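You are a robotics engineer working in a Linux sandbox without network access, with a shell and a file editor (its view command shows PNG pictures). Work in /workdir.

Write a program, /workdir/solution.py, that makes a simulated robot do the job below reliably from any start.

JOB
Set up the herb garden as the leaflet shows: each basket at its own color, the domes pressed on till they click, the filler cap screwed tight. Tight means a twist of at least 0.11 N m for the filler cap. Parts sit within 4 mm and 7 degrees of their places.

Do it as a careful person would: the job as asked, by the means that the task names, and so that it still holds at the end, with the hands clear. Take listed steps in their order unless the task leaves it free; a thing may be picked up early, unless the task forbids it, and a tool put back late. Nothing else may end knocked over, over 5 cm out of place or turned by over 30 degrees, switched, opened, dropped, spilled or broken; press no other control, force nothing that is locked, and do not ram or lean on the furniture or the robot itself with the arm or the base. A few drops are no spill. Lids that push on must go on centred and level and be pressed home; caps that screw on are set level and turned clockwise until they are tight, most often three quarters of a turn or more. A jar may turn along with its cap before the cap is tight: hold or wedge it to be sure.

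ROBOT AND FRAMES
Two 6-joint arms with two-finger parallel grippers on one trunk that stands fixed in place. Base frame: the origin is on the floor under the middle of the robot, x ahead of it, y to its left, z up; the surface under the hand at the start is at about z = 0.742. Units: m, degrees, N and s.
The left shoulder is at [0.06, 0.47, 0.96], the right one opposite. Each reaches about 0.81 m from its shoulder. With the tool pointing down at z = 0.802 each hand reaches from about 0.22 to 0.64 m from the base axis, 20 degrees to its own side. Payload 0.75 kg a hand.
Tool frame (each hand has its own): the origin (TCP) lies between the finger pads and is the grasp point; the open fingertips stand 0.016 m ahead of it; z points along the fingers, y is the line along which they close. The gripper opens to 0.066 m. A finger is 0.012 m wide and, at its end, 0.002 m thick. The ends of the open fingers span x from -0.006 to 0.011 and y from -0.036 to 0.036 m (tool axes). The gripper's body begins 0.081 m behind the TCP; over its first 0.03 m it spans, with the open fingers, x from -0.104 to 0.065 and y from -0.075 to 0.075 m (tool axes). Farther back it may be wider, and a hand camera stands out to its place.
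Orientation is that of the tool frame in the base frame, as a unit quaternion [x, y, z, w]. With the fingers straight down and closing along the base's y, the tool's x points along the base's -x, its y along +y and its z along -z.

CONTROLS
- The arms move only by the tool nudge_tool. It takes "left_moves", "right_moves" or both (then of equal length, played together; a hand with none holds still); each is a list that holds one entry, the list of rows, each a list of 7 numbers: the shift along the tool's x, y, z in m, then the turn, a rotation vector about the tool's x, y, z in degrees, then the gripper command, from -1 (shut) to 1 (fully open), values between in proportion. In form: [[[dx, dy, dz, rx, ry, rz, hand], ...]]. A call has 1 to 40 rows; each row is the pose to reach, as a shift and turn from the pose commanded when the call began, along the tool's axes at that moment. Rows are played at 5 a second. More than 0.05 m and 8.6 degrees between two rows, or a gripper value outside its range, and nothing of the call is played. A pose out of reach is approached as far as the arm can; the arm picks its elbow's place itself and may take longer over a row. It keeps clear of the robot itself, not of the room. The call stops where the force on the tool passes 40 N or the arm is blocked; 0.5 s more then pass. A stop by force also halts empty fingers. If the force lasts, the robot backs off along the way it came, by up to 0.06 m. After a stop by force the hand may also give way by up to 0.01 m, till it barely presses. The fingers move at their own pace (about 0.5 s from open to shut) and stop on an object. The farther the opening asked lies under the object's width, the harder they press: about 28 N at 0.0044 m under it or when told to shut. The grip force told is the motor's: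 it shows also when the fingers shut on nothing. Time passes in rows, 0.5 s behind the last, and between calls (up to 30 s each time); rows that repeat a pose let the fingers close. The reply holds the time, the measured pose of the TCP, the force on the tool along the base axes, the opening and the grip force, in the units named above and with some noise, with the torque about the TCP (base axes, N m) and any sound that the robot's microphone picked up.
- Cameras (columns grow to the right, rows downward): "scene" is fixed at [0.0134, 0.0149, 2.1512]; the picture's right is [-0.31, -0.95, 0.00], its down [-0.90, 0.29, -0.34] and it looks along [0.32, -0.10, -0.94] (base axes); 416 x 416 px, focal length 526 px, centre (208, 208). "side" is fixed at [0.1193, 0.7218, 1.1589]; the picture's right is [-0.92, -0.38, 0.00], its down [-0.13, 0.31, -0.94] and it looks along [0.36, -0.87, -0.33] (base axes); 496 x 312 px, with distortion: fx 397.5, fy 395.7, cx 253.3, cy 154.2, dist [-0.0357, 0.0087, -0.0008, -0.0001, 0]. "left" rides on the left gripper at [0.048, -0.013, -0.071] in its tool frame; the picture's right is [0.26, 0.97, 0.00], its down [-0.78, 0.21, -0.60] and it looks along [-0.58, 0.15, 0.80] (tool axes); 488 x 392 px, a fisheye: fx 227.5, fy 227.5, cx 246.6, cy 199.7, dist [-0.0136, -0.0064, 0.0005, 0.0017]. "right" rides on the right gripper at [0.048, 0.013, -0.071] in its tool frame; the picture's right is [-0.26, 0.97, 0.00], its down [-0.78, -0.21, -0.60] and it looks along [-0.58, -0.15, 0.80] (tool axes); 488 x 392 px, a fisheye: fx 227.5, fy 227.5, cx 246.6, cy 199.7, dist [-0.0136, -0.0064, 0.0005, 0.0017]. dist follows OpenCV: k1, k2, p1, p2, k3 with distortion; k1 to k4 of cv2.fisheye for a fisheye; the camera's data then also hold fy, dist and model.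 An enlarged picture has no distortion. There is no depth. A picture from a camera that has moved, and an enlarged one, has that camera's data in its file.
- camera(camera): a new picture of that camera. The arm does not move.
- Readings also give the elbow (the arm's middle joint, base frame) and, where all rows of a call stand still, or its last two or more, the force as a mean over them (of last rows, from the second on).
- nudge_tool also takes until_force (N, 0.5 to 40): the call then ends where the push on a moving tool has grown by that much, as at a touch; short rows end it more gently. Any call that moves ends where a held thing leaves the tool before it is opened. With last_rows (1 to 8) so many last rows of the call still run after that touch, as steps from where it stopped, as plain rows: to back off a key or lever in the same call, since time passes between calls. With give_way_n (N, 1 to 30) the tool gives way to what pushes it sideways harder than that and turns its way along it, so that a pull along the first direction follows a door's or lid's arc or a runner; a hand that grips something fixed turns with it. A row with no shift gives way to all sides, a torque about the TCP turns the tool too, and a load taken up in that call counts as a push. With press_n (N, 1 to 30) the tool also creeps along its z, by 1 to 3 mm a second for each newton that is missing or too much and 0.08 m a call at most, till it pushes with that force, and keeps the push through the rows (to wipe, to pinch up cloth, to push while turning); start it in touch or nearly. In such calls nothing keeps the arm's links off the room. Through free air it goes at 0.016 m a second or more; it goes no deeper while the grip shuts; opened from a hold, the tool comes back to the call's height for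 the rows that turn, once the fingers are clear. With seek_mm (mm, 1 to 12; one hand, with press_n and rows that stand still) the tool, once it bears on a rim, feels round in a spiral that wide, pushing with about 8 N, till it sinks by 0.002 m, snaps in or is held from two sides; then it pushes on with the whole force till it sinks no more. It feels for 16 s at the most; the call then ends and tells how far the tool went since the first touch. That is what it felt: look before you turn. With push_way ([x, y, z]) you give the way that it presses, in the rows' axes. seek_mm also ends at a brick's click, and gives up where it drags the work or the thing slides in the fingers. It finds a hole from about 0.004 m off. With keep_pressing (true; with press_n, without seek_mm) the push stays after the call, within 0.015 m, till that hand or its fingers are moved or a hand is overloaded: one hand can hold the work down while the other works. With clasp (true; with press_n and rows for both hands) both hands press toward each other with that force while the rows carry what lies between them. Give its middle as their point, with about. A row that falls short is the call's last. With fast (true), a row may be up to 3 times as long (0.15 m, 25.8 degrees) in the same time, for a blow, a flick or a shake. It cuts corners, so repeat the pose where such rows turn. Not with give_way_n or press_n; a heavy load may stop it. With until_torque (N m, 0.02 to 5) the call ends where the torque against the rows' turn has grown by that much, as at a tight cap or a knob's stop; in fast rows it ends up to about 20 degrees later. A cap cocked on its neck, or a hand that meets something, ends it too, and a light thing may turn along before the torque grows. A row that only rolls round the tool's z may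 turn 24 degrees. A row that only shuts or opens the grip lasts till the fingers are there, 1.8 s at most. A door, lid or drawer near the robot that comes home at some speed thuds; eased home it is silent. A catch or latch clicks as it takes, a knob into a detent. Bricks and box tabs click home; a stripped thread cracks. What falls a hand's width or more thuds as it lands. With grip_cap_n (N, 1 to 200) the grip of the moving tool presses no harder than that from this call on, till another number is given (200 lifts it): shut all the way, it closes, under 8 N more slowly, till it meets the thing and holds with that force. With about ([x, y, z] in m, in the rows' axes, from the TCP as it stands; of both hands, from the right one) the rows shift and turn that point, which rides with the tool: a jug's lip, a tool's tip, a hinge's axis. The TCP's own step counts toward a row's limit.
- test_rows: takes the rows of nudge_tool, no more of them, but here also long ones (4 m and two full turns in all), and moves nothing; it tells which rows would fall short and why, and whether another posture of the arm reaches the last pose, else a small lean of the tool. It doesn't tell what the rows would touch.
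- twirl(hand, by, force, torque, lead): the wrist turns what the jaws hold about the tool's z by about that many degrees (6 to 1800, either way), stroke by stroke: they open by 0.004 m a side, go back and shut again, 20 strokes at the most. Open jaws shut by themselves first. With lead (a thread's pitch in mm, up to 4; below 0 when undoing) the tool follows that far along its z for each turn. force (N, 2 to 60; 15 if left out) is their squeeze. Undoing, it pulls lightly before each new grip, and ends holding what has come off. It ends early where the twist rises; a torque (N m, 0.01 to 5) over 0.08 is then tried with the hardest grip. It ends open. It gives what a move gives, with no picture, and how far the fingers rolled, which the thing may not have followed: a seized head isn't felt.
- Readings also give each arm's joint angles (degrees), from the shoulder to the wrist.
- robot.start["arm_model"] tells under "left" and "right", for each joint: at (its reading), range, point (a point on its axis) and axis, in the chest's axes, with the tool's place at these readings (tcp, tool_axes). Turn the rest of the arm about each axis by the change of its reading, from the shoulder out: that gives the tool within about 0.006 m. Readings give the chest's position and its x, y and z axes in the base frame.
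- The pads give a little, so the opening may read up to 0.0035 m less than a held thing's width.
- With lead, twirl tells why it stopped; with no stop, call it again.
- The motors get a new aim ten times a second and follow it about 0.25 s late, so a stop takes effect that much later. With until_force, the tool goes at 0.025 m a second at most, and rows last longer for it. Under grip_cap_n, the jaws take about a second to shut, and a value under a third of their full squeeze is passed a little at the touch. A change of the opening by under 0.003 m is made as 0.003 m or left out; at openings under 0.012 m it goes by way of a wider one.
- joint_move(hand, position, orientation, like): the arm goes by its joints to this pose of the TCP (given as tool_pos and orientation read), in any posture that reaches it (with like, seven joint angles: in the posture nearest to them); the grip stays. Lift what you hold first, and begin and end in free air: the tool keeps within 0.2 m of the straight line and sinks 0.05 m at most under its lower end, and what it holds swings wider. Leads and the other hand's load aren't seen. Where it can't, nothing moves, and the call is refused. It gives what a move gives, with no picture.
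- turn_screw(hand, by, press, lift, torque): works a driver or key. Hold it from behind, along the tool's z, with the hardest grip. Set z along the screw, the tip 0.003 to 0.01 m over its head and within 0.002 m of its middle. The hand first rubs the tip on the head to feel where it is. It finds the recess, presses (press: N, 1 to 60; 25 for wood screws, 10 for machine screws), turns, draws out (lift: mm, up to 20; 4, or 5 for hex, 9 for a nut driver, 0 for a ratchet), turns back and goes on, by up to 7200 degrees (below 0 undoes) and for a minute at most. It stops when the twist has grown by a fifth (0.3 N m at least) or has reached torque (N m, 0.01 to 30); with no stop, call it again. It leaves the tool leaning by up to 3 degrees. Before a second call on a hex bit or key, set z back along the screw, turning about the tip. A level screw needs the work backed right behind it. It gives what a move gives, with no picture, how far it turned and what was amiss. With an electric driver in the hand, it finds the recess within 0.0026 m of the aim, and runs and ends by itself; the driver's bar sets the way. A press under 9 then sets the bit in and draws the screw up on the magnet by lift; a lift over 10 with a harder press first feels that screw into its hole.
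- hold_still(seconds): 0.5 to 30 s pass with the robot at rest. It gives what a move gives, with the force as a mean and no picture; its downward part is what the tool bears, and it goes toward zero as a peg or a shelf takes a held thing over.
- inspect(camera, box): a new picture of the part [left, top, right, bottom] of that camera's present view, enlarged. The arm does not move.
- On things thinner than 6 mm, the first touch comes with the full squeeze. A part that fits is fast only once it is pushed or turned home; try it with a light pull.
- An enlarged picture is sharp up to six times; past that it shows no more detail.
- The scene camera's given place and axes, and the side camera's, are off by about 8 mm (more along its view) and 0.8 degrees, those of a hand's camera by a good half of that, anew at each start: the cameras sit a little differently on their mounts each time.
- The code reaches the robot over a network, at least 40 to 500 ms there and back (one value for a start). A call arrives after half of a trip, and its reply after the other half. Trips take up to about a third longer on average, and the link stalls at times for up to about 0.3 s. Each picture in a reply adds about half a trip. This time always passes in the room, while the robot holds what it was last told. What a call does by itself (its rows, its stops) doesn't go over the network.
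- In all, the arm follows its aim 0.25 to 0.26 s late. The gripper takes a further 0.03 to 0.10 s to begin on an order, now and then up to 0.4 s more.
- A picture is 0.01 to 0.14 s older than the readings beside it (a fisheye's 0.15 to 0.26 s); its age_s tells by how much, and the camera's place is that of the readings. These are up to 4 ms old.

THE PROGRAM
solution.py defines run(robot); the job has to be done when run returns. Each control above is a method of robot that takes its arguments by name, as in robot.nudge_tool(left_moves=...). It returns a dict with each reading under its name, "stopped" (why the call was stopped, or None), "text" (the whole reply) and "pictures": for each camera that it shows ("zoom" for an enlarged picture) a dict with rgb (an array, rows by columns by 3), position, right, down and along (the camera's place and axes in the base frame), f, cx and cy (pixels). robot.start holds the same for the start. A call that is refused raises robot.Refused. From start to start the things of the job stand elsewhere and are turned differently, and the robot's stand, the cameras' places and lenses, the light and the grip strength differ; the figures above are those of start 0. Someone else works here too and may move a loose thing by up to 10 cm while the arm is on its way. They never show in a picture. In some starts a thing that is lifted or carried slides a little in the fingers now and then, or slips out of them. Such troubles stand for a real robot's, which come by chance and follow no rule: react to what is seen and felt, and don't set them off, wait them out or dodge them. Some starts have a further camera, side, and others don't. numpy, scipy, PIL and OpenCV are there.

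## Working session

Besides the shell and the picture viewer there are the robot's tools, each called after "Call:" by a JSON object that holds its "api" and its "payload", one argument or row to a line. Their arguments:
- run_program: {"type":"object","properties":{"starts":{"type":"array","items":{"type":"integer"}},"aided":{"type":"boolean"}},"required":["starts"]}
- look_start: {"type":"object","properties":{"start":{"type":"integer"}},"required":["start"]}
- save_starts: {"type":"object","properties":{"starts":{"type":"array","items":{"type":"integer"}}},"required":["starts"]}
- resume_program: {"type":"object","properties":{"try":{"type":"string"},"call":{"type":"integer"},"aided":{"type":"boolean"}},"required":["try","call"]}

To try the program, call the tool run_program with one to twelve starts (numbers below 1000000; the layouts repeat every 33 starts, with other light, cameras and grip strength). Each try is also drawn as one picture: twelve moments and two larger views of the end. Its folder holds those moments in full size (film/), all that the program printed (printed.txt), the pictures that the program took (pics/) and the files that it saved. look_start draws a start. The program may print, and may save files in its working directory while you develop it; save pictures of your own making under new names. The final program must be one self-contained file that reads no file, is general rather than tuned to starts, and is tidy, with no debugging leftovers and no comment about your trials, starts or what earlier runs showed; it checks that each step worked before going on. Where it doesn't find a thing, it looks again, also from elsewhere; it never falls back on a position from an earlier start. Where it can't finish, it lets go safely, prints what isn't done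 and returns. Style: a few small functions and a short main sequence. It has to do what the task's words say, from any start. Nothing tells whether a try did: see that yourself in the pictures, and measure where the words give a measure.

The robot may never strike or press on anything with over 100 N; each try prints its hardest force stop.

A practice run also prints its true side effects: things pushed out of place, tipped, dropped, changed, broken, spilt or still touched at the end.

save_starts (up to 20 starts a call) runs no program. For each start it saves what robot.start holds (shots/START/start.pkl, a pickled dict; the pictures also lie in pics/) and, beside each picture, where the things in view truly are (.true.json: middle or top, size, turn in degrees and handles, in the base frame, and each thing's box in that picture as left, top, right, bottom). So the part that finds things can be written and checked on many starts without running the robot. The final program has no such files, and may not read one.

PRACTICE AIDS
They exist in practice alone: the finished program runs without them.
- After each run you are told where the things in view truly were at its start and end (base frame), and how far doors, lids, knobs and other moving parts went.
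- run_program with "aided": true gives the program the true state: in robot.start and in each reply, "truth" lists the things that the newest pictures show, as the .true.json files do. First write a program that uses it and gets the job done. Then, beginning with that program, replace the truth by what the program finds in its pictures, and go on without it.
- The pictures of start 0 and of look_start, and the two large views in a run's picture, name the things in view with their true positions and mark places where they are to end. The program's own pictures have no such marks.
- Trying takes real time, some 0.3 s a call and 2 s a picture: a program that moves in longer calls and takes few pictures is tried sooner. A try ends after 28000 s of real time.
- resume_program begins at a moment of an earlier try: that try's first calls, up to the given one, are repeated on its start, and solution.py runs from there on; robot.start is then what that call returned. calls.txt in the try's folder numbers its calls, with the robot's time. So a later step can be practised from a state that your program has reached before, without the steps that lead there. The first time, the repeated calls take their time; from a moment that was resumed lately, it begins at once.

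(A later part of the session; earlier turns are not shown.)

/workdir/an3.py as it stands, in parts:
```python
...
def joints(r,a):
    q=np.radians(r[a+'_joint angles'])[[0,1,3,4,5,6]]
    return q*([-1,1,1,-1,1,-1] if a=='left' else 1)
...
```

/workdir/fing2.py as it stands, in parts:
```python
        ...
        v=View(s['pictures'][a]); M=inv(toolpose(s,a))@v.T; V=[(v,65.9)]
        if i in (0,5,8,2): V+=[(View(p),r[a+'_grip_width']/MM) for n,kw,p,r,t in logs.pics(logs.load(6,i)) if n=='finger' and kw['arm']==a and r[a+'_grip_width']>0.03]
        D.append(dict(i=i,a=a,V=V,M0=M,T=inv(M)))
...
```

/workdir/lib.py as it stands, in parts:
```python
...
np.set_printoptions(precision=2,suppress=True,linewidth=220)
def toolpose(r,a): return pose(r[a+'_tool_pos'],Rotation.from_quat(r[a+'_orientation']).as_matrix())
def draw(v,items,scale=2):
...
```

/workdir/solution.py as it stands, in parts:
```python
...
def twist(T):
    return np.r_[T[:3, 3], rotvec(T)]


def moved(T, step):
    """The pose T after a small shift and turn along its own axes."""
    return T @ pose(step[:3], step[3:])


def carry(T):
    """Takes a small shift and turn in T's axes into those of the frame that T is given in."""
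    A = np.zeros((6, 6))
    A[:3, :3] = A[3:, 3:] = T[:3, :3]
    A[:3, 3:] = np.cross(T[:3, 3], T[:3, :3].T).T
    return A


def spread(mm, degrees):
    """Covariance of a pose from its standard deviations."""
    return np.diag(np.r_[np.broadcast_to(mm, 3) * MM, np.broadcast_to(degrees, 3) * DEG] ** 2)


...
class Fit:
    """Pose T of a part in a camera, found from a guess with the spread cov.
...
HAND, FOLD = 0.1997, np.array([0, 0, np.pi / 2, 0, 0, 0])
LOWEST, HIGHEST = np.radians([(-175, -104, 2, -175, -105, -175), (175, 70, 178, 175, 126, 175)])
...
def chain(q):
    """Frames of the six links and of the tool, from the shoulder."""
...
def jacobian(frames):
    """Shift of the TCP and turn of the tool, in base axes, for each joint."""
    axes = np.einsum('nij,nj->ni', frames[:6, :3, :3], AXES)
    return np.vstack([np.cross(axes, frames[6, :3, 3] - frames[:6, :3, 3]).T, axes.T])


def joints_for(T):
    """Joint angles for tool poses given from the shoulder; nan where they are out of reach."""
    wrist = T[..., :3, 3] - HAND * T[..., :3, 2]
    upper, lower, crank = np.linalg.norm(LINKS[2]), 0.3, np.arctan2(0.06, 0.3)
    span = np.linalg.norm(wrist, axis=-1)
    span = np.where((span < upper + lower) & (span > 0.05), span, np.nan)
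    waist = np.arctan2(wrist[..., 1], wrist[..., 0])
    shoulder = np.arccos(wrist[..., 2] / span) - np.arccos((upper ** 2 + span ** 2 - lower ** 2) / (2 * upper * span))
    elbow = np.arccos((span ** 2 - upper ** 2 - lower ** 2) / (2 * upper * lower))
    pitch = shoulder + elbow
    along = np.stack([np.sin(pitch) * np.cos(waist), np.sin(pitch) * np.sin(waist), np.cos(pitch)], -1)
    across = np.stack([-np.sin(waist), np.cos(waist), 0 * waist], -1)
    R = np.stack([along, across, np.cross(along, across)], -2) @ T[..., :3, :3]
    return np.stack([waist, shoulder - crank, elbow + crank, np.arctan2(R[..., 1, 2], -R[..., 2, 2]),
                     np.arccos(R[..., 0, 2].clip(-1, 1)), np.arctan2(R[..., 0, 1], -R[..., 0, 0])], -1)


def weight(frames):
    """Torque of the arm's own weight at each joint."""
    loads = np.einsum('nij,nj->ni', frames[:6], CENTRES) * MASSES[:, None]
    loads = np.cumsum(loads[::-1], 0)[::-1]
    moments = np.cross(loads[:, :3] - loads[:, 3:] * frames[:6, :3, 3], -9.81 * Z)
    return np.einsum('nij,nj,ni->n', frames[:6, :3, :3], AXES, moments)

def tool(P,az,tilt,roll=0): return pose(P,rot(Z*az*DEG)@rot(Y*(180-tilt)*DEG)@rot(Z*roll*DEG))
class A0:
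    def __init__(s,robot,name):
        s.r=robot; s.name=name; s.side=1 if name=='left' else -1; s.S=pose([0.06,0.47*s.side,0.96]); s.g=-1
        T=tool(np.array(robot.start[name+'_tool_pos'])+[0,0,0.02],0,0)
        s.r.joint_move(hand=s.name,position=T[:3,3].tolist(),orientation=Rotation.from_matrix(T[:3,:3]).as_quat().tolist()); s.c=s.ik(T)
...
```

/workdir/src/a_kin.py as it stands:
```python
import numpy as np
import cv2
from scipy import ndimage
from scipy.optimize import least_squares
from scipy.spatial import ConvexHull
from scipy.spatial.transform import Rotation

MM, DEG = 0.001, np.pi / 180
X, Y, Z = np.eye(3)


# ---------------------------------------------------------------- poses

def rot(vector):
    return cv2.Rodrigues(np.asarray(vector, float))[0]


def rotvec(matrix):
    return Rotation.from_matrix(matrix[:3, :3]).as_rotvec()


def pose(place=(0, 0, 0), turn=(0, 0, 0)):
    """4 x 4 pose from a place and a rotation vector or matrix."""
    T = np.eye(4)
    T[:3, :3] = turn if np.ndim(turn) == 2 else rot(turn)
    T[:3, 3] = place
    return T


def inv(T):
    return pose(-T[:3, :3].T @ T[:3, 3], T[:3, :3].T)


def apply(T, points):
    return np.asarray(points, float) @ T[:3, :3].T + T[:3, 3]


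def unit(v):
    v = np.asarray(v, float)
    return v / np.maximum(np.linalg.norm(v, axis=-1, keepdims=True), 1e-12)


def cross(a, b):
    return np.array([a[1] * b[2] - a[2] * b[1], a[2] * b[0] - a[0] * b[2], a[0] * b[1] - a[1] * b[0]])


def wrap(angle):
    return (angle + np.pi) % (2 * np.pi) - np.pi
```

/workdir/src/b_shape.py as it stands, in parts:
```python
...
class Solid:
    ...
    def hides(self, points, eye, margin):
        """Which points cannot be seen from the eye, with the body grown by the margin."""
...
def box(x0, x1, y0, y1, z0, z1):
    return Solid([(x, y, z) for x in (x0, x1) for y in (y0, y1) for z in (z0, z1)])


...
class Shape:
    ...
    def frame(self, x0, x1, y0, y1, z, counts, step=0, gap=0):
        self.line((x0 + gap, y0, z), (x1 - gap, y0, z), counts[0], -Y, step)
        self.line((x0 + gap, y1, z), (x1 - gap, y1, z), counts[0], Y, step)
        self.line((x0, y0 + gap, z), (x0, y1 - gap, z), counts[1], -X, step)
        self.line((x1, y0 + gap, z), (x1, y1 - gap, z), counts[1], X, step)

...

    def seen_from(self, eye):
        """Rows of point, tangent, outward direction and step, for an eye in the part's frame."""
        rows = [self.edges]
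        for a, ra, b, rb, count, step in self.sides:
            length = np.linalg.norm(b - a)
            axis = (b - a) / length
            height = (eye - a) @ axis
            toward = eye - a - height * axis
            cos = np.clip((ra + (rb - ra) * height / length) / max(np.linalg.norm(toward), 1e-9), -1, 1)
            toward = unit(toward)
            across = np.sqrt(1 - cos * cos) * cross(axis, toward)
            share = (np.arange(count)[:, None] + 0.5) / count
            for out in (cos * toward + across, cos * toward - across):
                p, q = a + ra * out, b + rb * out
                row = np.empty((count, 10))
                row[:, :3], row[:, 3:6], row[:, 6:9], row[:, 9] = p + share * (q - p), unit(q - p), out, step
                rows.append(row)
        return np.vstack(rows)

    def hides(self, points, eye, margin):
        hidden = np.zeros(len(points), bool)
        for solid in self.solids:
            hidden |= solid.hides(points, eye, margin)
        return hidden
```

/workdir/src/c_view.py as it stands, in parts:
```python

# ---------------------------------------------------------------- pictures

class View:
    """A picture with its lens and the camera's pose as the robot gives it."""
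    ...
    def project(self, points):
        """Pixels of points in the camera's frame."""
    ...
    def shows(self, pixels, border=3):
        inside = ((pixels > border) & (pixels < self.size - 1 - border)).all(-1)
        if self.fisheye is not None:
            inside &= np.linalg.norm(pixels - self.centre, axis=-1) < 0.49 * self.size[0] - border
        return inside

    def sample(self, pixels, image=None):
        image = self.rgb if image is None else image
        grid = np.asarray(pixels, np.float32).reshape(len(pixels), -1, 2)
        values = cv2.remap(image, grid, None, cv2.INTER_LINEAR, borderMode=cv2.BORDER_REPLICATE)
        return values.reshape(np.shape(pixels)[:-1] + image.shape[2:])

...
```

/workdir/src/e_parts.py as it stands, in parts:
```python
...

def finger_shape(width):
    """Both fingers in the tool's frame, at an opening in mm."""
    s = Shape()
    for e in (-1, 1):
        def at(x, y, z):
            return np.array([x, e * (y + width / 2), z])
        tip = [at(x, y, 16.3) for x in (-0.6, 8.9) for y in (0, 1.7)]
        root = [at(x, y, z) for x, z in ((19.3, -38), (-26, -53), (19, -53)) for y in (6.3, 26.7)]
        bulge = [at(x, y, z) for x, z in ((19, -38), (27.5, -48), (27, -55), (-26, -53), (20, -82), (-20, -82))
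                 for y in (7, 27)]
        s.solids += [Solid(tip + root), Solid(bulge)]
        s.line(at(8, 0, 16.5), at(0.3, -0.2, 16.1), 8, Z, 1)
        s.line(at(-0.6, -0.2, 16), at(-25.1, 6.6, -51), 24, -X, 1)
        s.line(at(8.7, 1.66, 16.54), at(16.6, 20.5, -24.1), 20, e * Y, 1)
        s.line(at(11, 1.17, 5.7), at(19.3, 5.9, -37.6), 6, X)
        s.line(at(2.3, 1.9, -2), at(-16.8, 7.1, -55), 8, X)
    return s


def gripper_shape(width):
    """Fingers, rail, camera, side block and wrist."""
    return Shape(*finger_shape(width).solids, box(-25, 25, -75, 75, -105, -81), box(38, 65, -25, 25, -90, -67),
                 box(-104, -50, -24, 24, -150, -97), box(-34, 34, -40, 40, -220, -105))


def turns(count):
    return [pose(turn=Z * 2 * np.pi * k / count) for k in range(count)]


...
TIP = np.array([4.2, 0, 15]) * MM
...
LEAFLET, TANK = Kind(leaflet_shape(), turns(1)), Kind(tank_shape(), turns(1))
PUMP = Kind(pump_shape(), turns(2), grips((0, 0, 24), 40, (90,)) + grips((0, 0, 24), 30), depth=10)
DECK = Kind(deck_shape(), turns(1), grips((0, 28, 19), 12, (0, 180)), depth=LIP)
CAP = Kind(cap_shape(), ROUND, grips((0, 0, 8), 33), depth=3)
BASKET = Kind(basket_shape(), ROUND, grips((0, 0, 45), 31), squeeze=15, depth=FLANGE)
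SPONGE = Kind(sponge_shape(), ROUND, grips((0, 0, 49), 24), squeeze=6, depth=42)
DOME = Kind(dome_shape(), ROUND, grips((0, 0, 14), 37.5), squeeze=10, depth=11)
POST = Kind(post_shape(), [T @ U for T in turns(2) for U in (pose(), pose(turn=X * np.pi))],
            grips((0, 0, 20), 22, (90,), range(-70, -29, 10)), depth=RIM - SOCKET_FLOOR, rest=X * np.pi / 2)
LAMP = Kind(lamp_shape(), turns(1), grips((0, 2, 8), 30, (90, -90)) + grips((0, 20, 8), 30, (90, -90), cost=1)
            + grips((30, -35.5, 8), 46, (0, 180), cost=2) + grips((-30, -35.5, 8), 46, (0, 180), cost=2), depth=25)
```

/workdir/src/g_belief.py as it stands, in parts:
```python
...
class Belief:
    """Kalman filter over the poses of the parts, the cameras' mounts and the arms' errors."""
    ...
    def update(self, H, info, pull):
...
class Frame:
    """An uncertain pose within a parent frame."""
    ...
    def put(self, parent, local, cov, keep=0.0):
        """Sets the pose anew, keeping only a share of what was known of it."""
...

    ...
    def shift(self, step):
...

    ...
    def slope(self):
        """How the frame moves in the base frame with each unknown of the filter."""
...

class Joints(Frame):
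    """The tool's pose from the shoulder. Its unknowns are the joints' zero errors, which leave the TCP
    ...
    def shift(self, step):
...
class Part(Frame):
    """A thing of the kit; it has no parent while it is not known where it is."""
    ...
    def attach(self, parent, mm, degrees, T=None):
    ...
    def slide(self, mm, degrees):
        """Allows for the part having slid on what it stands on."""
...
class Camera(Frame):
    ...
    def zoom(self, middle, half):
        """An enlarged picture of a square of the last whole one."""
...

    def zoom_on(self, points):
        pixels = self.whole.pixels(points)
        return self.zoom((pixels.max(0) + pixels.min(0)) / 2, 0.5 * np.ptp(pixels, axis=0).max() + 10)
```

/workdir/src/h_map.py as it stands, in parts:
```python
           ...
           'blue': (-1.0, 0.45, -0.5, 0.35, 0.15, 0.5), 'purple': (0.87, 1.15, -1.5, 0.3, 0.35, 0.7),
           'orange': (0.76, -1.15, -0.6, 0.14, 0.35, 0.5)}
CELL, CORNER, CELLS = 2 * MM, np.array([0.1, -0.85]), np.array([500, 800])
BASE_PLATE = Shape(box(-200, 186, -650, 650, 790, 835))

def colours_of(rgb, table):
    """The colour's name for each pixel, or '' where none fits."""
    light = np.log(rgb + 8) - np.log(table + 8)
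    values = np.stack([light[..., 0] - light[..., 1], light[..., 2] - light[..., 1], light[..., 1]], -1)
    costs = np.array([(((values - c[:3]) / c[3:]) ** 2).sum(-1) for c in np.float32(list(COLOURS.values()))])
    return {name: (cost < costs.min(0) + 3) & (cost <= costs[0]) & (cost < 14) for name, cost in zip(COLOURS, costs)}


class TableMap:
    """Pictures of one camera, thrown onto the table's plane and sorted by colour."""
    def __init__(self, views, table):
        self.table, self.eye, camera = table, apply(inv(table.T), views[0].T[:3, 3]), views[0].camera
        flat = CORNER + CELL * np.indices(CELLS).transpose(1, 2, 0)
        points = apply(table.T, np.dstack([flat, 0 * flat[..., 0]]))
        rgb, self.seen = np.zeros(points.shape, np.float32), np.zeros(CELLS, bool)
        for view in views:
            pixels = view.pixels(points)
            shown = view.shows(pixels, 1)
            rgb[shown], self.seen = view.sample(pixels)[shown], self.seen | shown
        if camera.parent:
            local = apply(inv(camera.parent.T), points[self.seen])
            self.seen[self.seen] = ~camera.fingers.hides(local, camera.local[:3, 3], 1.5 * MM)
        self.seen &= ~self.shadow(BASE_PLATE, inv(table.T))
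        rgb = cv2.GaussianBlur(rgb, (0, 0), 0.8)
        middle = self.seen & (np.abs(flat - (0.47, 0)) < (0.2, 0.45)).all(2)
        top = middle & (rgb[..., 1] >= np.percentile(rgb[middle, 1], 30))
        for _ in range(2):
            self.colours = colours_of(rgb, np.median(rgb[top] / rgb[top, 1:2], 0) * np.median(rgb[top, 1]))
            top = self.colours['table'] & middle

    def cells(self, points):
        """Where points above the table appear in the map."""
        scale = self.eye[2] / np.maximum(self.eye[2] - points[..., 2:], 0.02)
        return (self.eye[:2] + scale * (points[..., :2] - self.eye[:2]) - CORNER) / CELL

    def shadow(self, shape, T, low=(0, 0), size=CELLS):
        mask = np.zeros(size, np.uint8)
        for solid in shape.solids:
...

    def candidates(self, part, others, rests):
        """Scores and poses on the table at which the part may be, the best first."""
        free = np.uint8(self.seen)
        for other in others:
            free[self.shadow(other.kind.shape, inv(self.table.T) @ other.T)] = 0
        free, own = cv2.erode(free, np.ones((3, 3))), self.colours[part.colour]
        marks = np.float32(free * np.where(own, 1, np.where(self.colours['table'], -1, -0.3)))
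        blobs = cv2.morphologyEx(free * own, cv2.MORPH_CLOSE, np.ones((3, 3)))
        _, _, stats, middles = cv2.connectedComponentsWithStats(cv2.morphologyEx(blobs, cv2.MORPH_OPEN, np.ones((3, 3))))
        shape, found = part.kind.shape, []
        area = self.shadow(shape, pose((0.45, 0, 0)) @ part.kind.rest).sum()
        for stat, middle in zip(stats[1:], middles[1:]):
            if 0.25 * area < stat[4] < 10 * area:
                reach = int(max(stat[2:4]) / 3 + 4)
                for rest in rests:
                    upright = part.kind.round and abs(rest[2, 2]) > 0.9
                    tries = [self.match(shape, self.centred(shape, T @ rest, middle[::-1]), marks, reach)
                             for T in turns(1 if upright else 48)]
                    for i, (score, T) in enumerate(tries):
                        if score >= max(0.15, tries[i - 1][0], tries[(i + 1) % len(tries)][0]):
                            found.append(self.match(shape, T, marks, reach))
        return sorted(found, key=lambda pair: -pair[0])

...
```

View /workdir/v/a.png

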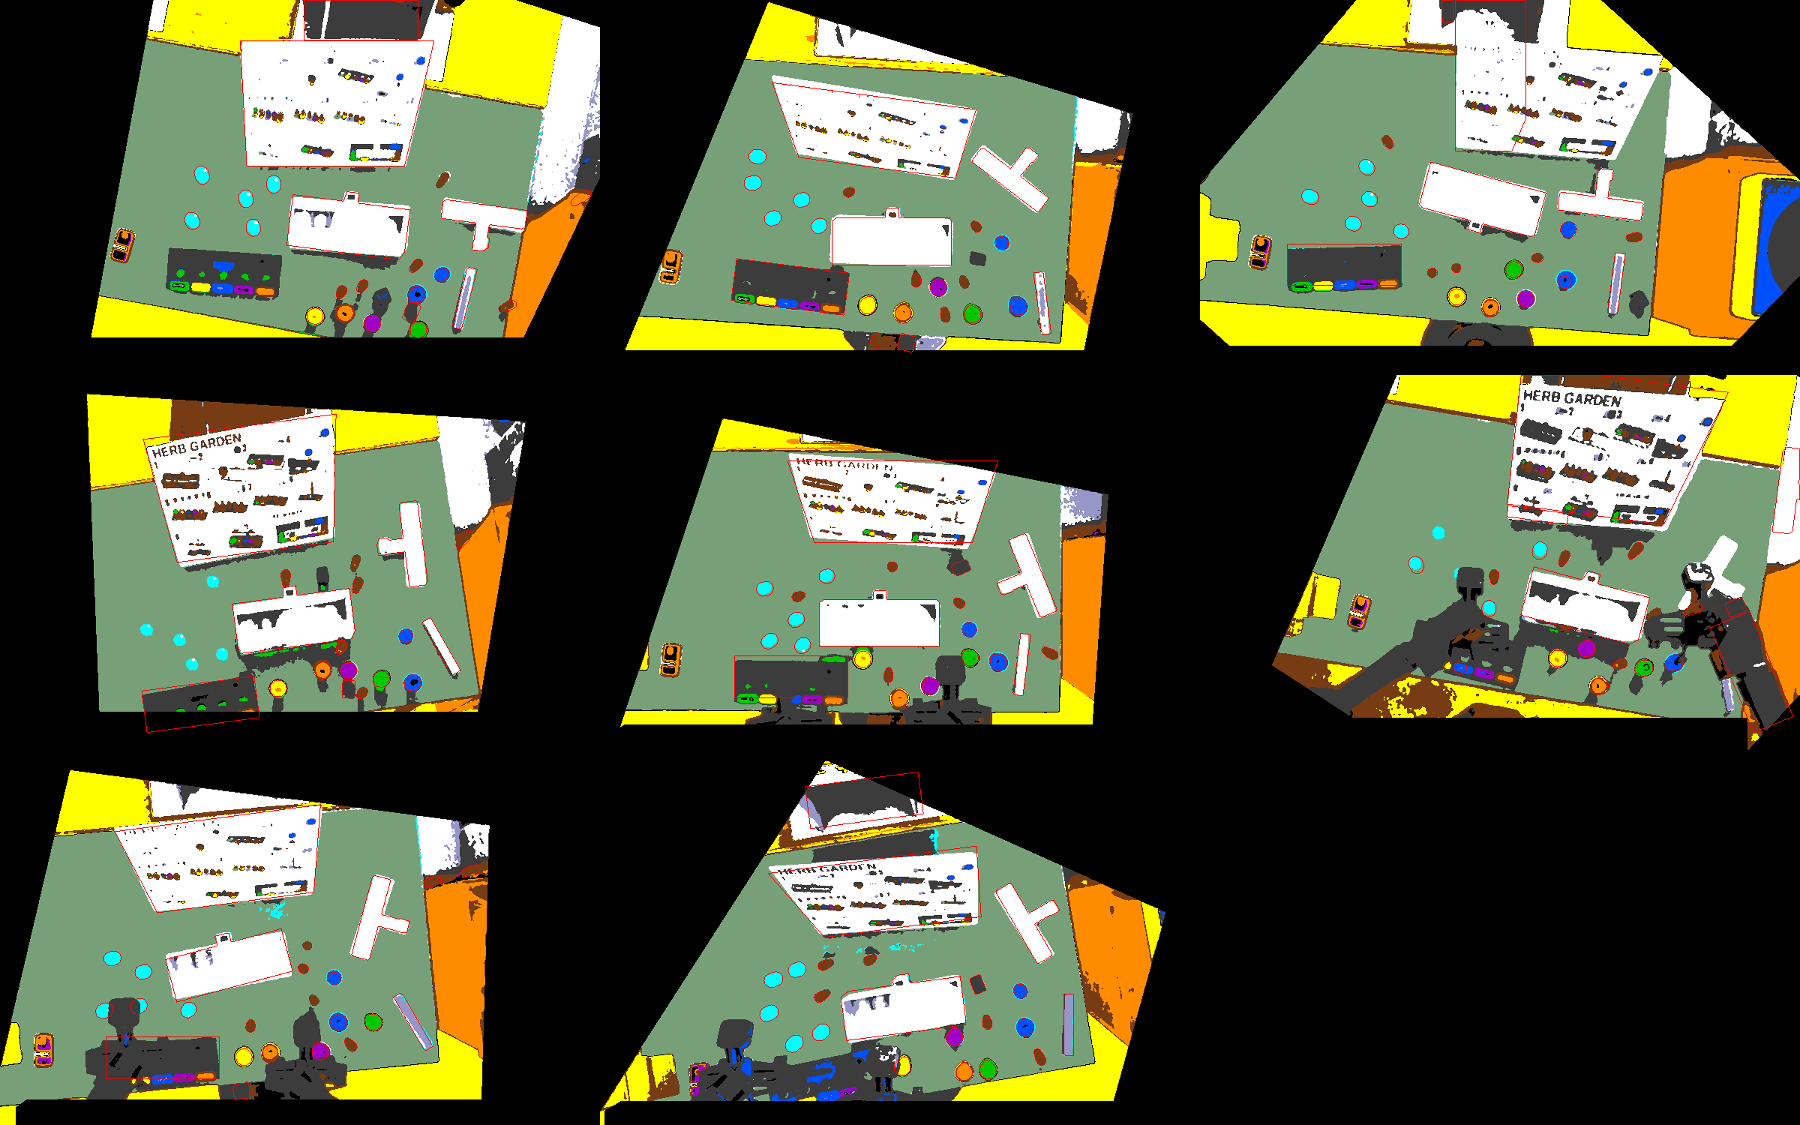

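```bash
cd /workdir && python3 - <<'E'
s=open('src/h_map.py').read()
s=s.replace("""'orange': (0.76, -1.15, -0.6, 0.14, 0.35, 0.5)}""","""'orange': (0.76, -1.15, -0.6, 0.14, 0.35, 0.5), 'shade': (-0.07, -0.03, -0.8, 0.08, 0.06, 0.25)}""")
s=s.replace("box(-200, 186, -650, 650, 790, 835)","box(-200, 182, -650, 650, 790, 835)")
s=s.replace('''    """The colour's name for each pixel, or '' where none fits."""''','''    """For each colour's name, the pixels that may have that colour."""''')
s=s.replace("""            top = self.colours['table'] & middle
""","""            top = self.colours['table'] & middle
        self.bare = self.seen & (self.colours['table'] | self.colours['shade'])

    def top(self):
        \"\"\"The part of the table's top that is in view.\"\"\"
        bare = cv2.morphologyEx(np.uint8(self.seen & self.colours['table']), cv2.MORPH_OPEN, np.ones((7, 7)))
        outline = max(cv2.findContours(bare, cv2.RETR_EXTERNAL, cv2.CHAIN_APPROX_SIMPLE)[0], key=cv2.contourArea)
        return cv2.fillConvexPoly(0 * bare, cv2.convexHull(outline), 1)
""")
s=s.replace("def candidates(self, part, others, rests):","def candidates(self, part, others, rests, region):")
s=s.replace("free = np.uint8(self.seen)\n","free = self.seen * cv2.dilate(region, np.ones((15, 15)))\n")
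s=s.replace("np.where(own, 1, np.where(self.colours['table'], -1, -0.3))","np.where(own | self.bare, 1.0 * own - self.bare, -0.2)")
open('src/h_map.py','w').write(s)
s=open('src/b_shape.py').read()
s=s.replace('''    def seen_from(self, eye):''','''    @cached_property
    def dots(self):
        """Points along all edges of the bodies, to test for room."""
        dots = []
        for solid in self.solids:
            hull = ConvexHull(solid.corners)
            for face, k in np.ndindex(hull.neighbors.shape):
                other = hull.neighbors[face, k]
                if other > face and hull.equations[face, :3] @ hull.equations[other, :3] < 0.9:
                    a, b = solid.corners[np.delete(hull.simplices[face], k)]
                    dots += list(np.linspace(a, b, int(np.linalg.norm(a - b) / 0.011) + 2))
        return np.unique(np.round(dots, 4), axis=0)

    def distance(self, points):
        corners = self.corners()
        gaps = np.maximum(corners.min(0) - points, points - corners.max(0)).max(-1)
        near = gaps < 0.03
        gaps[near] = np.min([solid.distance(points[near]) for solid in self.solids], 0)
        return gaps

    def seen_from(self, eye):''')
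open('src/b_shape.py','w').write(s)
s=open('src/a_kin.py').read()
s=s.replace("import numpy as np\nimport cv2\n","from functools import cache, cached_property\n\nimport cv2\nimport numpy as np\n")
s=s.replace('''def unit(v):''','''def raised(T, height):
    return pose(height * Z) @ T


def unit(v):''')
s=s.replace("return np.asarray(points, float) @ T[:3, :3].T + T[:3, 3]","return np.asarray(points, float) @ T[:3, :3].T + T[:3, 3]")
open('src/a_kin.py','w').write(s)
s=open('src/e_parts.py').read()
s=s.replace("def finger_shape(","@cache\ndef finger_shape(").replace("def gripper_shape(","@cache\ndef gripper_shape(")
open('src/e_parts.py','w').write(s)
s=open('src/g_belief.py').read()
s=s[:s.index("\n    def zoom_on")]
open('src/g_belief.py','w').write(s)
E
cat > src/i_arm.py <<'E'


# ---------------------------------------------------------------- moving an arm

OPEN = 66 * MM
PLAY = spread(0.35, 0.1)
STIFFNESS = np.array([150, 265, 227, 80, 80, 30])
# A joint rests behind its command by so many degrees: in any case, for each N m of weight,
# for the way that it last turned, and for that way and each N m. The spreads of these follow.
LAG = np.radians([(0, 0, 0.17, 0), (-0.16, -0.12, 0.2, 0.085), (0, -0.09, 0.42, 0), (0, -0.5, 0.15, 0),
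                  (0, -0.24, 0.2, 0), (0, 0, 0.2, 0)])
LAG_SPREAD = np.radians([(0.03, 0, 0.06, 0), (0.1, 0.02, 0.1, 0.02), (0.1, 0.02, 0.12, 0), (0.05, 0.1, 0.06, 0),
                         (0.05, 0.1, 0.06, 0), (0.05, 0, 0.06, 0)])


class Trouble(Exception):
    """A step did not go as planned."""


class Arm:
    def __init__(self, robot, name, belief):
        self.robot, self.name, self.side = robot, name, 1 if name == 'left' else -1
        self.foot = pose((0.06, 0.47 * self.side, 0.96))
        self.shoulder = Frame(belief, None, self.foot, spread(1, (0.1, 0.1, 0)))
        self.joints = Joints(belief, self.shoulder)
        self.tool = Frame(belief, self.joints, pose(), PLAY)
        self.read(robot.start)
        picture = robot.start['pictures'][name]
        self.mount = inv(self.foot @ chain(self.joints.read)[6]) @ View(picture, None).given
        self.camera = Camera(robot, name, belief, self.tool, self.mount, spread((3, 3.5, 7), 0.25))
        self.lag, self.lag_cov = LAG.copy(), np.array([np.diag(row ** 2) for row in LAG_SPREAD])
        self.command, self.opening, self.squeeze, self.load = None, OPEN, 200, None

    def read(self, reply):
        turn = Rotation.from_quat(reply[self.name + '_orientation']).as_matrix()
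        self.note(pose(reply[self.name + '_tool_pos'], turn))
        self.width, self.text = reply[self.name + '_grip_width'], reply['text']

    def note(self, T):
        """Takes in the tool's pose as the motors tell it."""
        q = joints_for(inv(self.foot) @ T)
        keep = np.exp(-np.linalg.norm(q - self.joints.read) ** 2 / 0.5)
        self.tool.put(self.joints, moved(pose(), keep * twist(self.tool.local)), PLAY, keep)
        self.joints.read = q
        self.joints.shift(0)

    def shoot(self):
        view = self.camera.shoot()
        self.note(view.given @ inv(self.mount))
        self.camera.fingers = finger_shape(round(self.width / MM))
        return view

    def aim(self, T):
        """The joint readings at which the tool truly is at the pose T."""
        return joints_for(inv(self.shoulder.T @ self.joints.origin) @ T @ inv(self.tool.local)) - self.joints.zero

    def reached(self, q):
        return self.shoulder.T @ self.joints.origin @ chain(q + self.joints.zero)[6]

    def above(self, T, height, span=0.588):
        """The pose T lifted, and drawn toward the shoulder as far as it then has to be."""
        wrist = apply(raised(T, height), -HAND * Z) - self.shoulder.T[:3, 3] - self.joints.origin[:3, 3]
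        excess = np.hypot(*wrist[:2]) - np.sqrt(max(span ** 2 - wrist[2] ** 2, 0.01))
        return pose(np.r_[-unit(wrist[:2]) * max(excess, 0), height]) @ T

    def reset(self):
        """Makes the commanded pose known, which all rows are reckoned from."""
        T = raised(self.foot @ chain(self.joints.read)[6], 0.015)
        self.read(self.robot.joint_move(hand=self.name, position=T[:3, 3].tolist(),
                                        orientation=Rotation.from_matrix(T[:3, :3]).as_quat().tolist()))
        self.command = joints_for(inv(self.foot) @ T)

    def play(self, commands):
        """Sends joint commands as rows."""
        for first in range(0, len(commands), 40):
            start, batch = inv(chain(self.command)[6]), commands[first:first + 40]
            rows = [[*twist(start @ chain(q)[6]) / (1, 1, 1, DEG, DEG, DEG), 2 * self.opening / OPEN - 1] for q in batch]
            reply = self.robot.nudge_tool(grip_cap_n=self.squeeze, **{self.name + '_moves': [np.array(rows).tolist()]})
            self.read(reply)
            self.command = self.joints.read if reply['stopped'] else batch[-1]
            if reply['stopped']:
                raise Trouble(reply['stopped'])

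    def follow(self, path, push=0, pace=1.0):
        """Moves along joint readings, leading each joint by its lag, and ends pressing down with push N."""
        commands, last = [self.command], self.joints.read
        for q in path:
            frames = chain(q)
            load, way = weight(frames), np.tanh((q - last) * len(path) / (0.05 * DEG))
            terms = np.column_stack([np.ones(6), load, way, way * np.abs(load)])
            lead = (self.lag * terms).sum(1)
            commands += [last + lead, q + lead]
            last, stride = q, q - last
        commands.append(commands[-1] - push * jacobian(frames)[2] / STIFFNESS)
        self.play(timed(np.array(commands), pace))
        return terms * (np.abs(stride) > 0.4 * DEG)[:, None]

    def learn(self, terms):
        """Improves the lags from where a move through free air has ended."""
        miss = np.clip(self.command - self.joints.read - (self.lag * terms).sum(1), -DEG, DEG)
        for lag, cov, term, error in zip(self.lag, self.lag_cov, terms, miss):
            cov[0, 0] += (0.015 * DEG) ** 2
            gain = cov @ term / (term @ cov @ term + (0.17 * DEG) ** 2)
            lag += gain * error
            cov -= np.outer(gain, term @ cov)

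    def line(self, T, push=0, pace=0.5):
        start = self.tool.T
        step = twist(inv(start) @ T)
        count = int(max(np.linalg.norm(step[:3]) / 0.012, np.linalg.norm(step[3:]) / 0.1)) + 1
        path = self.aim(np.array([moved(start, step * (k + 1) / count) for k in range(count)]))
        if not ((path > LOWEST) & (path < HIGHEST)).all():
            raise Trouble('out of reach')
        return self.follow(path, push, pace)

    def grip(self, opening, squeeze=200):
        self.opening, self.squeeze = min(opening, OPEN), squeeze
        self.play([self.command] * 3)


def timed(path, pace):
    """Rows along a path of joint commands that start and end gently and keep to the limits of a row."""
    poses = [chain(q)[6] for q in path]
    steps = np.array([twist(inv(a) @ b) for a, b in zip(poses, poses[1:])])
    lengths = np.max([np.linalg.norm(steps[:, :3], axis=1) / 0.042, np.linalg.norm(steps[:, 3:], axis=1) / (8 * DEG),
                      np.abs(np.diff(path, axis=0)).max(1) / (12 * DEG)], 0)
    count = int(lengths.sum() / pace) + 3
    speeds = np.minimum(np.minimum(np.arange(count) + 1, count - np.arange(count)) / 3, 1)
    marks = np.r_[np.cumsum(speeds) / speeds.sum(), 1] * lengths.sum()
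    return np.column_stack([np.interp(marks, np.r_[0, np.cumsum(lengths)], joint) for joint in path.T])
E
cat > src/j_bench.py <<'E'


# ---------------------------------------------------------------- the work place

HERBS = ('green', 'yellow', 'blue', 'purple', 'orange')


class Bench:
    """The arms, the cameras and all that is known of the things on the table."""

    def __init__(self, robot):
        self.belief = belief = Belief()
        self.table = Frame(belief, None, pose(0.742 * Z), spread((0, 0, 8), (0.1, 0.1, 0)))
        self.scene = Camera(robot, 'scene', belief, None, View(robot.start['pictures']['scene'], None).given,
                            spread((6, 6, 12), 0.6))
        self.arms = [Arm(robot, name, belief) for name in ('left', 'right')]
        self.parts, self.top = [], np.zeros(CELLS, np.uint8)
        self.leaflet, self.tank = self.add('leaflet', LEAFLET, 'white'), self.add('tank', TANK, 'white')
        self.deck, self.lamp = self.add('deck', DECK, 'dark'), self.add('lamp', LAMP, 'white')
        self.post = self.add('post', POST, 'grey')
        self.baskets = {colour: self.add(colour + ' basket', BASKET, colour) for colour in HERBS}
        self.cap, self.pump = self.add('filler cap', CAP, 'blue'), self.add('pump', PUMP, 'dark')
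        self.sponges = [self.add('sponge', SPONGE, 'brown') for _ in HERBS]
        self.domes = [self.add('dome', DOME, 'clear') for _ in HERBS]
        for arm in self.arms:
            fingers = finger_shape(round(arm.width / MM))
            self.accept(self.fit(View(robot.start['pictures'][arm.name], arm.camera), arm.tool, lambda T: fingers.edges))

    def add(self, name, kind, colour):
        self.parts.append(Part(self.belief, name, kind, colour))
        return self.parts[-1]

    def known(self, *but):
        return [part for part in self.parts if part.parent and part not in but]

    def edges(self, view, part, T):
        """The edge points of a part that can be seen when T is its pose in the camera."""
        eye, shape = inv(T)[:3, 3], part.kind.shape
        edges = shape.seen_from(eye)
        edges = edges[view.shows(view.project(apply(T, edges[:, :3]))) & ~shape.hides(edges[:, :3], eye, -0.15 * MM)]
        screens = [(other.kind.shape, inv(other.T) @ part.T, -0.3 * MM)
                   for other in self.known(part) if other.kind is not DOME]
        for screen, U, margin in screens + [(view.camera.fingers, view.camera.local @ view.aim @ T, 0.8 * MM)]:
            edges = edges[~screen.hides(apply(U, edges[:, :3]), apply(U, eye), margin)]
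        return edges

    def fit(self, view, frame, edges_at=None):
        H = carry(inv(frame.T)) @ (frame.slope() - view.camera.slope())
        guess = inv(view.T) @ frame.T
        fit = Fit(view, edges_at or (lambda T: self.edges(view, frame, T)), guess, H @ self.belief.cov @ H.T)
        fit.H, fit.step = H, twist(inv(guess) @ fit.T)
        return fit

    def accept(self, fit, least=0.55):
        if fit.share > least:
            self.belief.update(fit.H, fit.info, fit.pull + fit.info @ fit.step)
        return fit.share > least

    def observe(self, view, part):
        return self.accept(self.fit(view, part))

    def orient(self, view):
        """Finds a hand camera's pose from all known parts at once, while its arm's errors are unknown."""
        def edges_at(T):
            rows = [(self.edges(view, part, T @ part.local), part.local) for part in self.known()]
            return np.vstack([np.column_stack([apply(U, e[:, :3]), e[:, 3:6] @ U[:3, :3].T, e[:, 6:9] @ U[:3, :3].T,
                                               e[:, 9]]) for e, U in rows])
        fit, cov = self.fit(view, self.table, edges_at), self.belief.cov.copy()
        found = self.accept(fit)
        self.belief.cov += 0.03 * (cov - self.belief.cov)
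        return found

    def find(self, views, parts):
        """Looks for these parts all over the table, as far as the pictures of one camera show it."""
        chart = TableMap(views, self.table)
        self.top |= chart.top()
        for part in parts:
            best, least = None, 0.9
            for score, T in chart.candidates(part, self.known(part), [part.kind.rest], self.top)[:4]:
                part.attach(self.table, (4, 4, 0.1), (0.1, 0.1, 5), self.table.T @ T)
                view = max(views, key=lambda v: v.margin(apply(part.T, part.kind.shape.corners())))
                fit = self.fit(view, part)
                if fit.share > 0.5 and score + fit.share > least:
                    best, least = (T, fit), score + fit.share
            part.put(None, pose(), spread(0, 0))
            if best:
                part.attach(self.table, (4, 4, 0.1), (0.1, 0.1, 5), self.table.T @ best[0])
                part.slide(30, 0)
                self.accept(best[1], 0)

    def survey(self, parts):
        """Looks for these parts with the scene camera."""
        whole = self.scene.shoot()
        ground = whole.pixels([(x, y, 0.74) for x in np.linspace(0.25, 0.7, 5) for y in np.linspace(-0.6, 0.45, 10)])
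        middles = np.unique(np.clip(np.round(4 * ground / whole.size), 1, 3), axis=0) * whole.size / 4
        self.find([self.scene.zoom(middle, whole.size[0] / 4) for middle in middles], parts)

    def room(self, points, things):
        """How far points are from the table, the robot's base plate and these shapes at their poses."""
        gaps = np.minimum(points[..., 2] - self.table.T[2, 3], BASE_PLATE.distance(points) - 0.01)
        low, high = points.reshape(-1, 3).min(0) - 0.03, points.reshape(-1, 3).max(0) + 0.03
        for shape, T in things:
            corners = apply(T, shape.corners())
            if (corners.max(0) > low).all() and (corners.min(0) < high).all():
                gaps = np.minimum(gaps, shape.distance(apply(inv(T), points)))
        return gaps

    def things(self, *but):
        return [(part.kind.shape, part.T) for part in self.known(*but)]

    def hand_room(self, tools, width, things):
        """Room around the gripper at these poses; more is asked for the farther from the fingertips."""
        dots = gripper_shape(round(min(width, OPEN) / MM)).dots
        return (self.room(spread_out(tools, dots), things) - 0.04 * (TIP[2] - dots[:, 2])).min(-1)


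def spread_out(poses, points):
    return points @ poses[..., :3, :3].swapaxes(-1, -2) + poses[..., None, :3, 3]
E
python3 - <<'E'
s=open('/workdir/src/c_view.py').read()
s=s.replace('''    def sample(self''','''    def margin(self, points):
        """How far inside the picture these points of the base frame lie, in pixels."""
        pixels = self.pixels(points)
        return np.minimum(pixels, self.size - pixels).min()

    def sample(self''')
open('/workdir/src/c_view.py','w').write(s)
E
cat > src/k_plan.py <<'E'


# ---------------------------------------------------------------- choosing grips and ways

SPARE = 10 * MM


def strain(arm, tools):
    """How awkward these tool poses are for the arm; infinite where it cannot work there."""
    waist, shoulder, elbow, forearm, wrist, roll = np.moveaxis(arm.aim(tools), -1, 0) / DEG
    able = ((np.abs(waist) < 120) & (shoulder < 66) & (elbow > 33) & (elbow < 165) & (np.abs(forearm) < 140)
            & (wrist > 18) & (wrist < 120) & (np.abs(roll) < 163))
    cost = ((np.maximum(60 - elbow, 0) / 12) ** 2 + (np.maximum(40 - wrist, 0) / 15) ** 2
            + (forearm / 100) ** 2 + (roll / 200) ** 2)
    return np.where(able, cost, np.inf)


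def hold_costs(bench, tools, rise):
    """Cost for each arm of working at these tool poses and of rising from them."""
    tilt = np.arccos(np.clip(-tools[..., 2, 2], -1, 1)) / DEG
    sight = np.arccos(np.clip(-tools[..., 2, :3] @ (-0.58, 0, 0.8), -1, 1)) / DEG
    cost = (tilt / 25) ** 2 + (np.maximum(sight - 65, 0) / 12) ** 2
    return np.array([cost + (strain(arm, tools) + strain(arm, raised(tools, rise))) / 2 for arm in bench.arms])


def options(bench, part, T, rise, grips=None):
    """Tool poses, by grip and turn, for the part at the pose T, and their costs for each arm."""
    grips = grips or part.kind.grips
    tools = T @ part.kind.alike @ np.array([grip.T for grip in grips])[:, None]
    costs, things = hold_costs(bench, tools, rise), bench.things(part)
    for i, grip in enumerate(grips):
        able = np.isfinite(costs[:, i]).any(0)
        if able.any():
            room = bench.hand_room(tools[i, able], grip.width + SPARE, things)
            costs[:, i, able] += np.where(room > 0, 4 * np.exp(-np.abs(room) / (3 * MM)), np.inf) + grip.cost
    return tools, costs


def cheapest(costs):
    return np.unravel_index(costs.argmin(), costs.shape)


def stopovers(bench, part):
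    """Poses on free places of the table where the part could be put down for a new grip."""
    inside = cv2.erode(bench.top, np.ones((21, 21)))
    poses = [T @ part.kind.rest for T in turns(1 if part.kind.round else 16)]
    places = np.array([pose((x, y, 0)) for x in np.arange(0.24, 0.6, 0.025) for y in np.arange(-0.5, 0.45, 0.025)])
    poses = (places[:, None] @ poses).reshape(-1, 4, 4)
    cells = np.int32((spread_out(poses, 0.6 * part.kind.shape.corners())[..., :2] - CORNER) / CELL)
    return bench.table.T @ poses[inside[cells[..., 0], cells[..., 1]].all(1)]


def plan(bench, part, goal):
    """Arm, grip and tool pose for taking the part, and a stopover if that grip cannot bring it to its goal."""
    tools, taking = options(bench, part, part.T, 0.03)
    leaving = options(bench, part, goal, part.kind.depth + 0.01)[1].min(2)
    costs, stop = taking + leaving[..., None], None
    if costs.min() > 9:
        poses = stopovers(bench, part)
        holds = part.kind.alike[::3 if part.kind.round else 1] @ np.array([grip.T for grip in part.kind.grips])[:, None]
        between = np.array([hold_costs(bench, poses[:, None] @ hold, 0.03).min(2) for hold in holds]).transpose(2, 1, 0)
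        rough = (taking.min(2) + between).min((1, 2)) + (between + leaving).min((1, 2))
        free = (poses[i] for i in np.argsort(rough) if rough[i] + 5 < costs.min() and has_room(bench, part, poses[i]))
        for T in islice(free, 12):
            between = options(bench, part, T, 0.03)[1].min(2)
            total = taking + between[..., None] + (between + leaving).min() + 5
            if total.min() < costs.min():
                costs, stop = total, T
    if np.isinf(costs.min()):
        raise Trouble('no grip reaches both the part and its place')
    arm, grip, turn = cheapest(costs)
    return bench.arms[arm], part.kind.grips[grip], tools[grip, turn], stop


def has_room(bench, part, T):
    shape = part.kind.shape
    return all(min(other.distance(apply(inv(U) @ T, shape.dots)).min(), shape.distance(apply(inv(T) @ U, other.dots)).min())
               > 0.015 for other, U in bench.things(part) + [(BASE_PLATE, pose(-0.05 * Z))])


def way_room(bench, arm, path):
    tools, things = np.array([arm.reached(q) for q in path]), bench.things(arm.load)
    room = bench.hand_room(tools, max(arm.width, arm.opening), things)
    if arm.load:
        room = np.minimum(room, bench.room(spread_out(tools @ arm.load.local, arm.load.kind.shape.dots), things).min(1))
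    return room


def travel(bench, arm, goal):
    """Takes the tool through free air to a pose: up, across and down."""
    start, best = arm.tool.T, (np.inf, None)
    for height, span in product((0, 0.03, 0.06, 0.1, 0.15, 0.2), (0.588, 0.5, 0.42)):
        top = max(start[2, 3], goal[2, 3]) + height
        up, down = [arm.aim(np.array([arm.above(T, h) for h in np.linspace(0, top - T[2, 3], int((top - T[2, 3]) / 0.025) + 2)]
                                     + [arm.above(T, top - T[2, 3], span)])) for T in (start, goal)]
        across = np.linspace(up[-1], down[-1], int(np.abs(up[-1] - down[-1]).max() / (4 * DEG)) + 2)
        path = np.vstack([up, across, down[::-1]])
        path = path[1:][np.abs(np.diff(path, axis=0)).max(1) > 1e-6]
        if len(path) == 0:
            return
        if ((path > LOWEST) & (path < HIGHEST)).all():
            room, places = way_room(bench, arm, np.vstack([up[0], path])), np.array([arm.reached(q) for q in path])
            ends = [gap + 0.3 * np.linalg.norm((places - T)[:, :2, 3], axis=1) - MM for gap, T in ((min(room[0], 0), start), (room[-1], goal))]
            lack = (np.minimum(np.min(ends, 0), 0.022) - room[1:]).max()
            best = min(best, (lack, path), key=lambda pair: pair[0])
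            if lack < 0:
                break
    if best[0] > 0.015:
        raise Trouble('no free way')
    arm.learn(arm.follow(best[1]))


def park(bench, arm):
    home = pose((0.21, 0.58 * arm.side, 1.08), Z * 0.6 * arm.side) @ pose(turn=Y * np.pi)
    if np.linalg.norm((arm.tool.T - home)[:3, 3]) > 0.03:
        travel(bench, arm, home)


def call_up(bench, arm):
    """Clears the way for this arm."""
    for other in bench.arms:
        if other is not arm:
            park(bench, other)
E
sed -i 's/^from functools import cache, cached_property/from functools import cache, cached_property\nfrom itertools import islice, product/' src/a_kin.py
cat > src/l_look.py <<'E'


# ---------------------------------------------------------------- looking around

def viewpoint(arm, target, heading, tilt, distance):
    """A tool pose that has the target before the fingers; the heading counts from the way out from the shoulder."""
    out = target - arm.foot[:3, 3]
    T = pose(target, Z * (np.arctan2(out[1], out[0]) + heading * DEG)) @ pose(turn=Y * (180 - tilt) * DEG)
    return arm.above(T @ pose(distance * np.array([0.2, 0, -1])), 0, 0.56)


def calibrate(bench, arm):
    """Learns the arm's errors from views of the parts in several postures."""
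    tank = bench.tank.T[:3, 3]
    near = np.array([0.38, 0.3 * arm.side, tank[2]])
    oriented = False
    for target, heading, tilt, distance in ((tank, 0, 0, 0.24), (near, 0, 0, 0.2), (near, 70 * arm.side, -15, 0.16),
                                            (tank, 50 * arm.side, 20, 0.2), (tank, -30 * arm.side, 25, 0.18)):
        travel(bench, arm, viewpoint(arm, target, heading, tilt, distance))
        view = arm.shoot()
        oriented = oriented or bench.orient(view)
        if oriented:
            for part in bench.known():
                if np.linalg.norm((part.T - view.T)[:3, 3]) < 0.42:
                    bench.observe(view, part)
    if not oriented:
        raise Trouble(f'the {arm.name} camera does not show the parts')
    park(bench, arm)


def search_table(bench, parts):
    """Finds these parts anew: from above, and where that fails with the hands' cameras."""
    call_up(bench, None)
    for part in parts:
        part.parent = None
    bench.survey(parts)
    for arm in bench.arms[::-1]:
        for x, y in ((0.3, 0.58), (0.55, 0.55), (0.6, 0.25), (0.45, 0.05), (0.24, 0.15), (0.26, 0.35)):
            missing = [part for part in parts if not part.parent]
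            if missing and not arm.load:
                travel(bench, arm, viewpoint(arm, np.array([x, y * arm.side, bench.table.T[2, 3]]), 0, -10, 0.24))
                bench.find([arm.shoot()], missing)
        park(bench, arm)


def look_around(bench):
    for arm in bench.arms:
        arm.reset()
        arm.line(arm.above(arm.tool.T, max(1.03 - arm.tool.T[2, 3], 0.01)))
    call_up(bench, None)
    bench.survey(bench.parts)
    for arm in bench.arms:
        calibrate(bench, arm)
    missing = [part for part in bench.parts if not part.parent]
    if missing:
        search_table(bench, missing)
E
cat > src/dev.py <<'E'


import pickle as _pickle, time as _time
np.set_printoptions(precision=2, suppress=True, linewidth=220)
_LOG = open('dev.txt', 'w', buffering=1); _NOW = {'t': 0, 'n': 0, 'p': 0}
def log(*a): print('%4d %4.0f p%d' % (_NOW['n'], _NOW['t'], _NOW['p']), *a, file=_LOG)
class Recorder:
    """dev only: logs every call and reply"""
    def __init__(self, robot):
        self._r = robot; self.start = robot.start; self.Refused = robot.Refused
        self._f = open('log.pkl', 'wb')
        _pickle.dump(('start', {}, robot.start), self._f)
    def __getattr__(self, name):
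        def call(**kw):
            r = getattr(self._r, name)(**kw)
            _NOW['n'] += 1; _NOW['t'] = r.get('t', _NOW['t']); _NOW['p'] += bool(r.get('pictures')); _NOW['r'] = r
            if r.get('truth'): _NOW['truth'] = r['truth']
            _pickle.dump((name, kw, r), self._f); self._f.flush()
            if not r.get('pictures'):
                for l in r['text'].split('\n'):
                    if l and not l.startswith(('t:', 'left_', 'right_', 'chest', 'left joints', 'right joints')): log('   TEXT', l)
            return r
        return call
_U6 = np.array([MM] * 3 + [DEG] * 3); _FITS = open('fits.pkl', 'wb')
def _wrap(owner, name, after):
    f = owner[name] if isinstance(owner, dict) else getattr(owner, name)
    def g(*a, **k):
        r = f(*a, **k); after(r, *a, **k); return r
    owner.__setitem__(name, g) if isinstance(owner, dict) else setattr(owner, name, g)
def _fit(r, bench, view, frame, *a):
    if r.count:
        log('   fit', view.camera.name, getattr(frame, 'name', '-'), '%.2f' % r.share, r.count, 'sur %.1f' % r.surprise, r.step / _U6)
        _pickle.dump((view.number, getattr(frame, 'name', '-'), r.share, r.pixels, r.found), _FITS); _FITS.flush()
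_wrap(Bench, 'fit', _fit)
_wrap(View, '__init__', lambda r, v, *a: setattr(v, 'number', _NOW['p']))
_wrap(Arm, 'line', lambda r, arm, T, *a, **k: log('   line', arm.name, 'miss', (arm.tool.T - T)[:3, 3] / MM, rotvec(arm.tool.T @ inv(T)) / DEG, 'F', _NOW['r'][arm.name + '_wrist_force'], 'w %.1f' % (arm.width / MM), a, k))
_wrap(globals(), 'travel', lambda r, b, arm, T: log('   travel', arm.name, T[:3, 3], 'miss', (arm.tool.T - T)[:3, 3] / MM, 'q', (arm.joints.read / DEG).round()))
_wrap(globals(), 'plan', lambda r, b, part, goal: log('PLAN', part.name, part.T[:2, 3], r[0].name, 'tilt %.0f' % (np.arctan2(-r[2][2, 0], -r[2][2, 2]) / DEG), 'width', r[1].width, 'stop', None if r[3] is None else r[3][:2, 3]))
def _state(r, b, *a):
    for arm in b.arms: log('ARM', arm.name, arm.joints.zero / DEG, np.sqrt(np.diag(b.belief.cov)[arm.joints.slot]) / DEG, twist(inv(arm.foot) @ arm.shoulder.T) / _U6)
    log('table', twist(b.table.T) / _U6, 'missing', [p.name for p in b.parts if not p.parent])
    _pickle.dump([(p.name, p.T if p.parent else None) for p in b.parts], open('found.pkl', 'wb'))
_wrap(globals(), 'look_around', _state)
_run = run
def run(robot):
    t = _time.process_time()
    try: _run(Recorder(robot))
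    finally: log('END cpu %.0f' % (_time.process_time() - t))
E
cat > src/y_main.py <<'E'


def run(robot):
    bench = Bench(robot)
    look_around(bench)
E
cat > build.sh <<'E'
#!/bin/sh
cd /workdir; if [ "$1" = dev ]; then cat src/[a-y]_*.py src/dev.py $2 > solution.py; else cat src/[a-y]_*.py > solution.py; fi; python3 -m py_compile solution.py; wc -l solution.py
E
chmod +x build.sh; ./build.sh dev
```

```text
1302 solution.py
```

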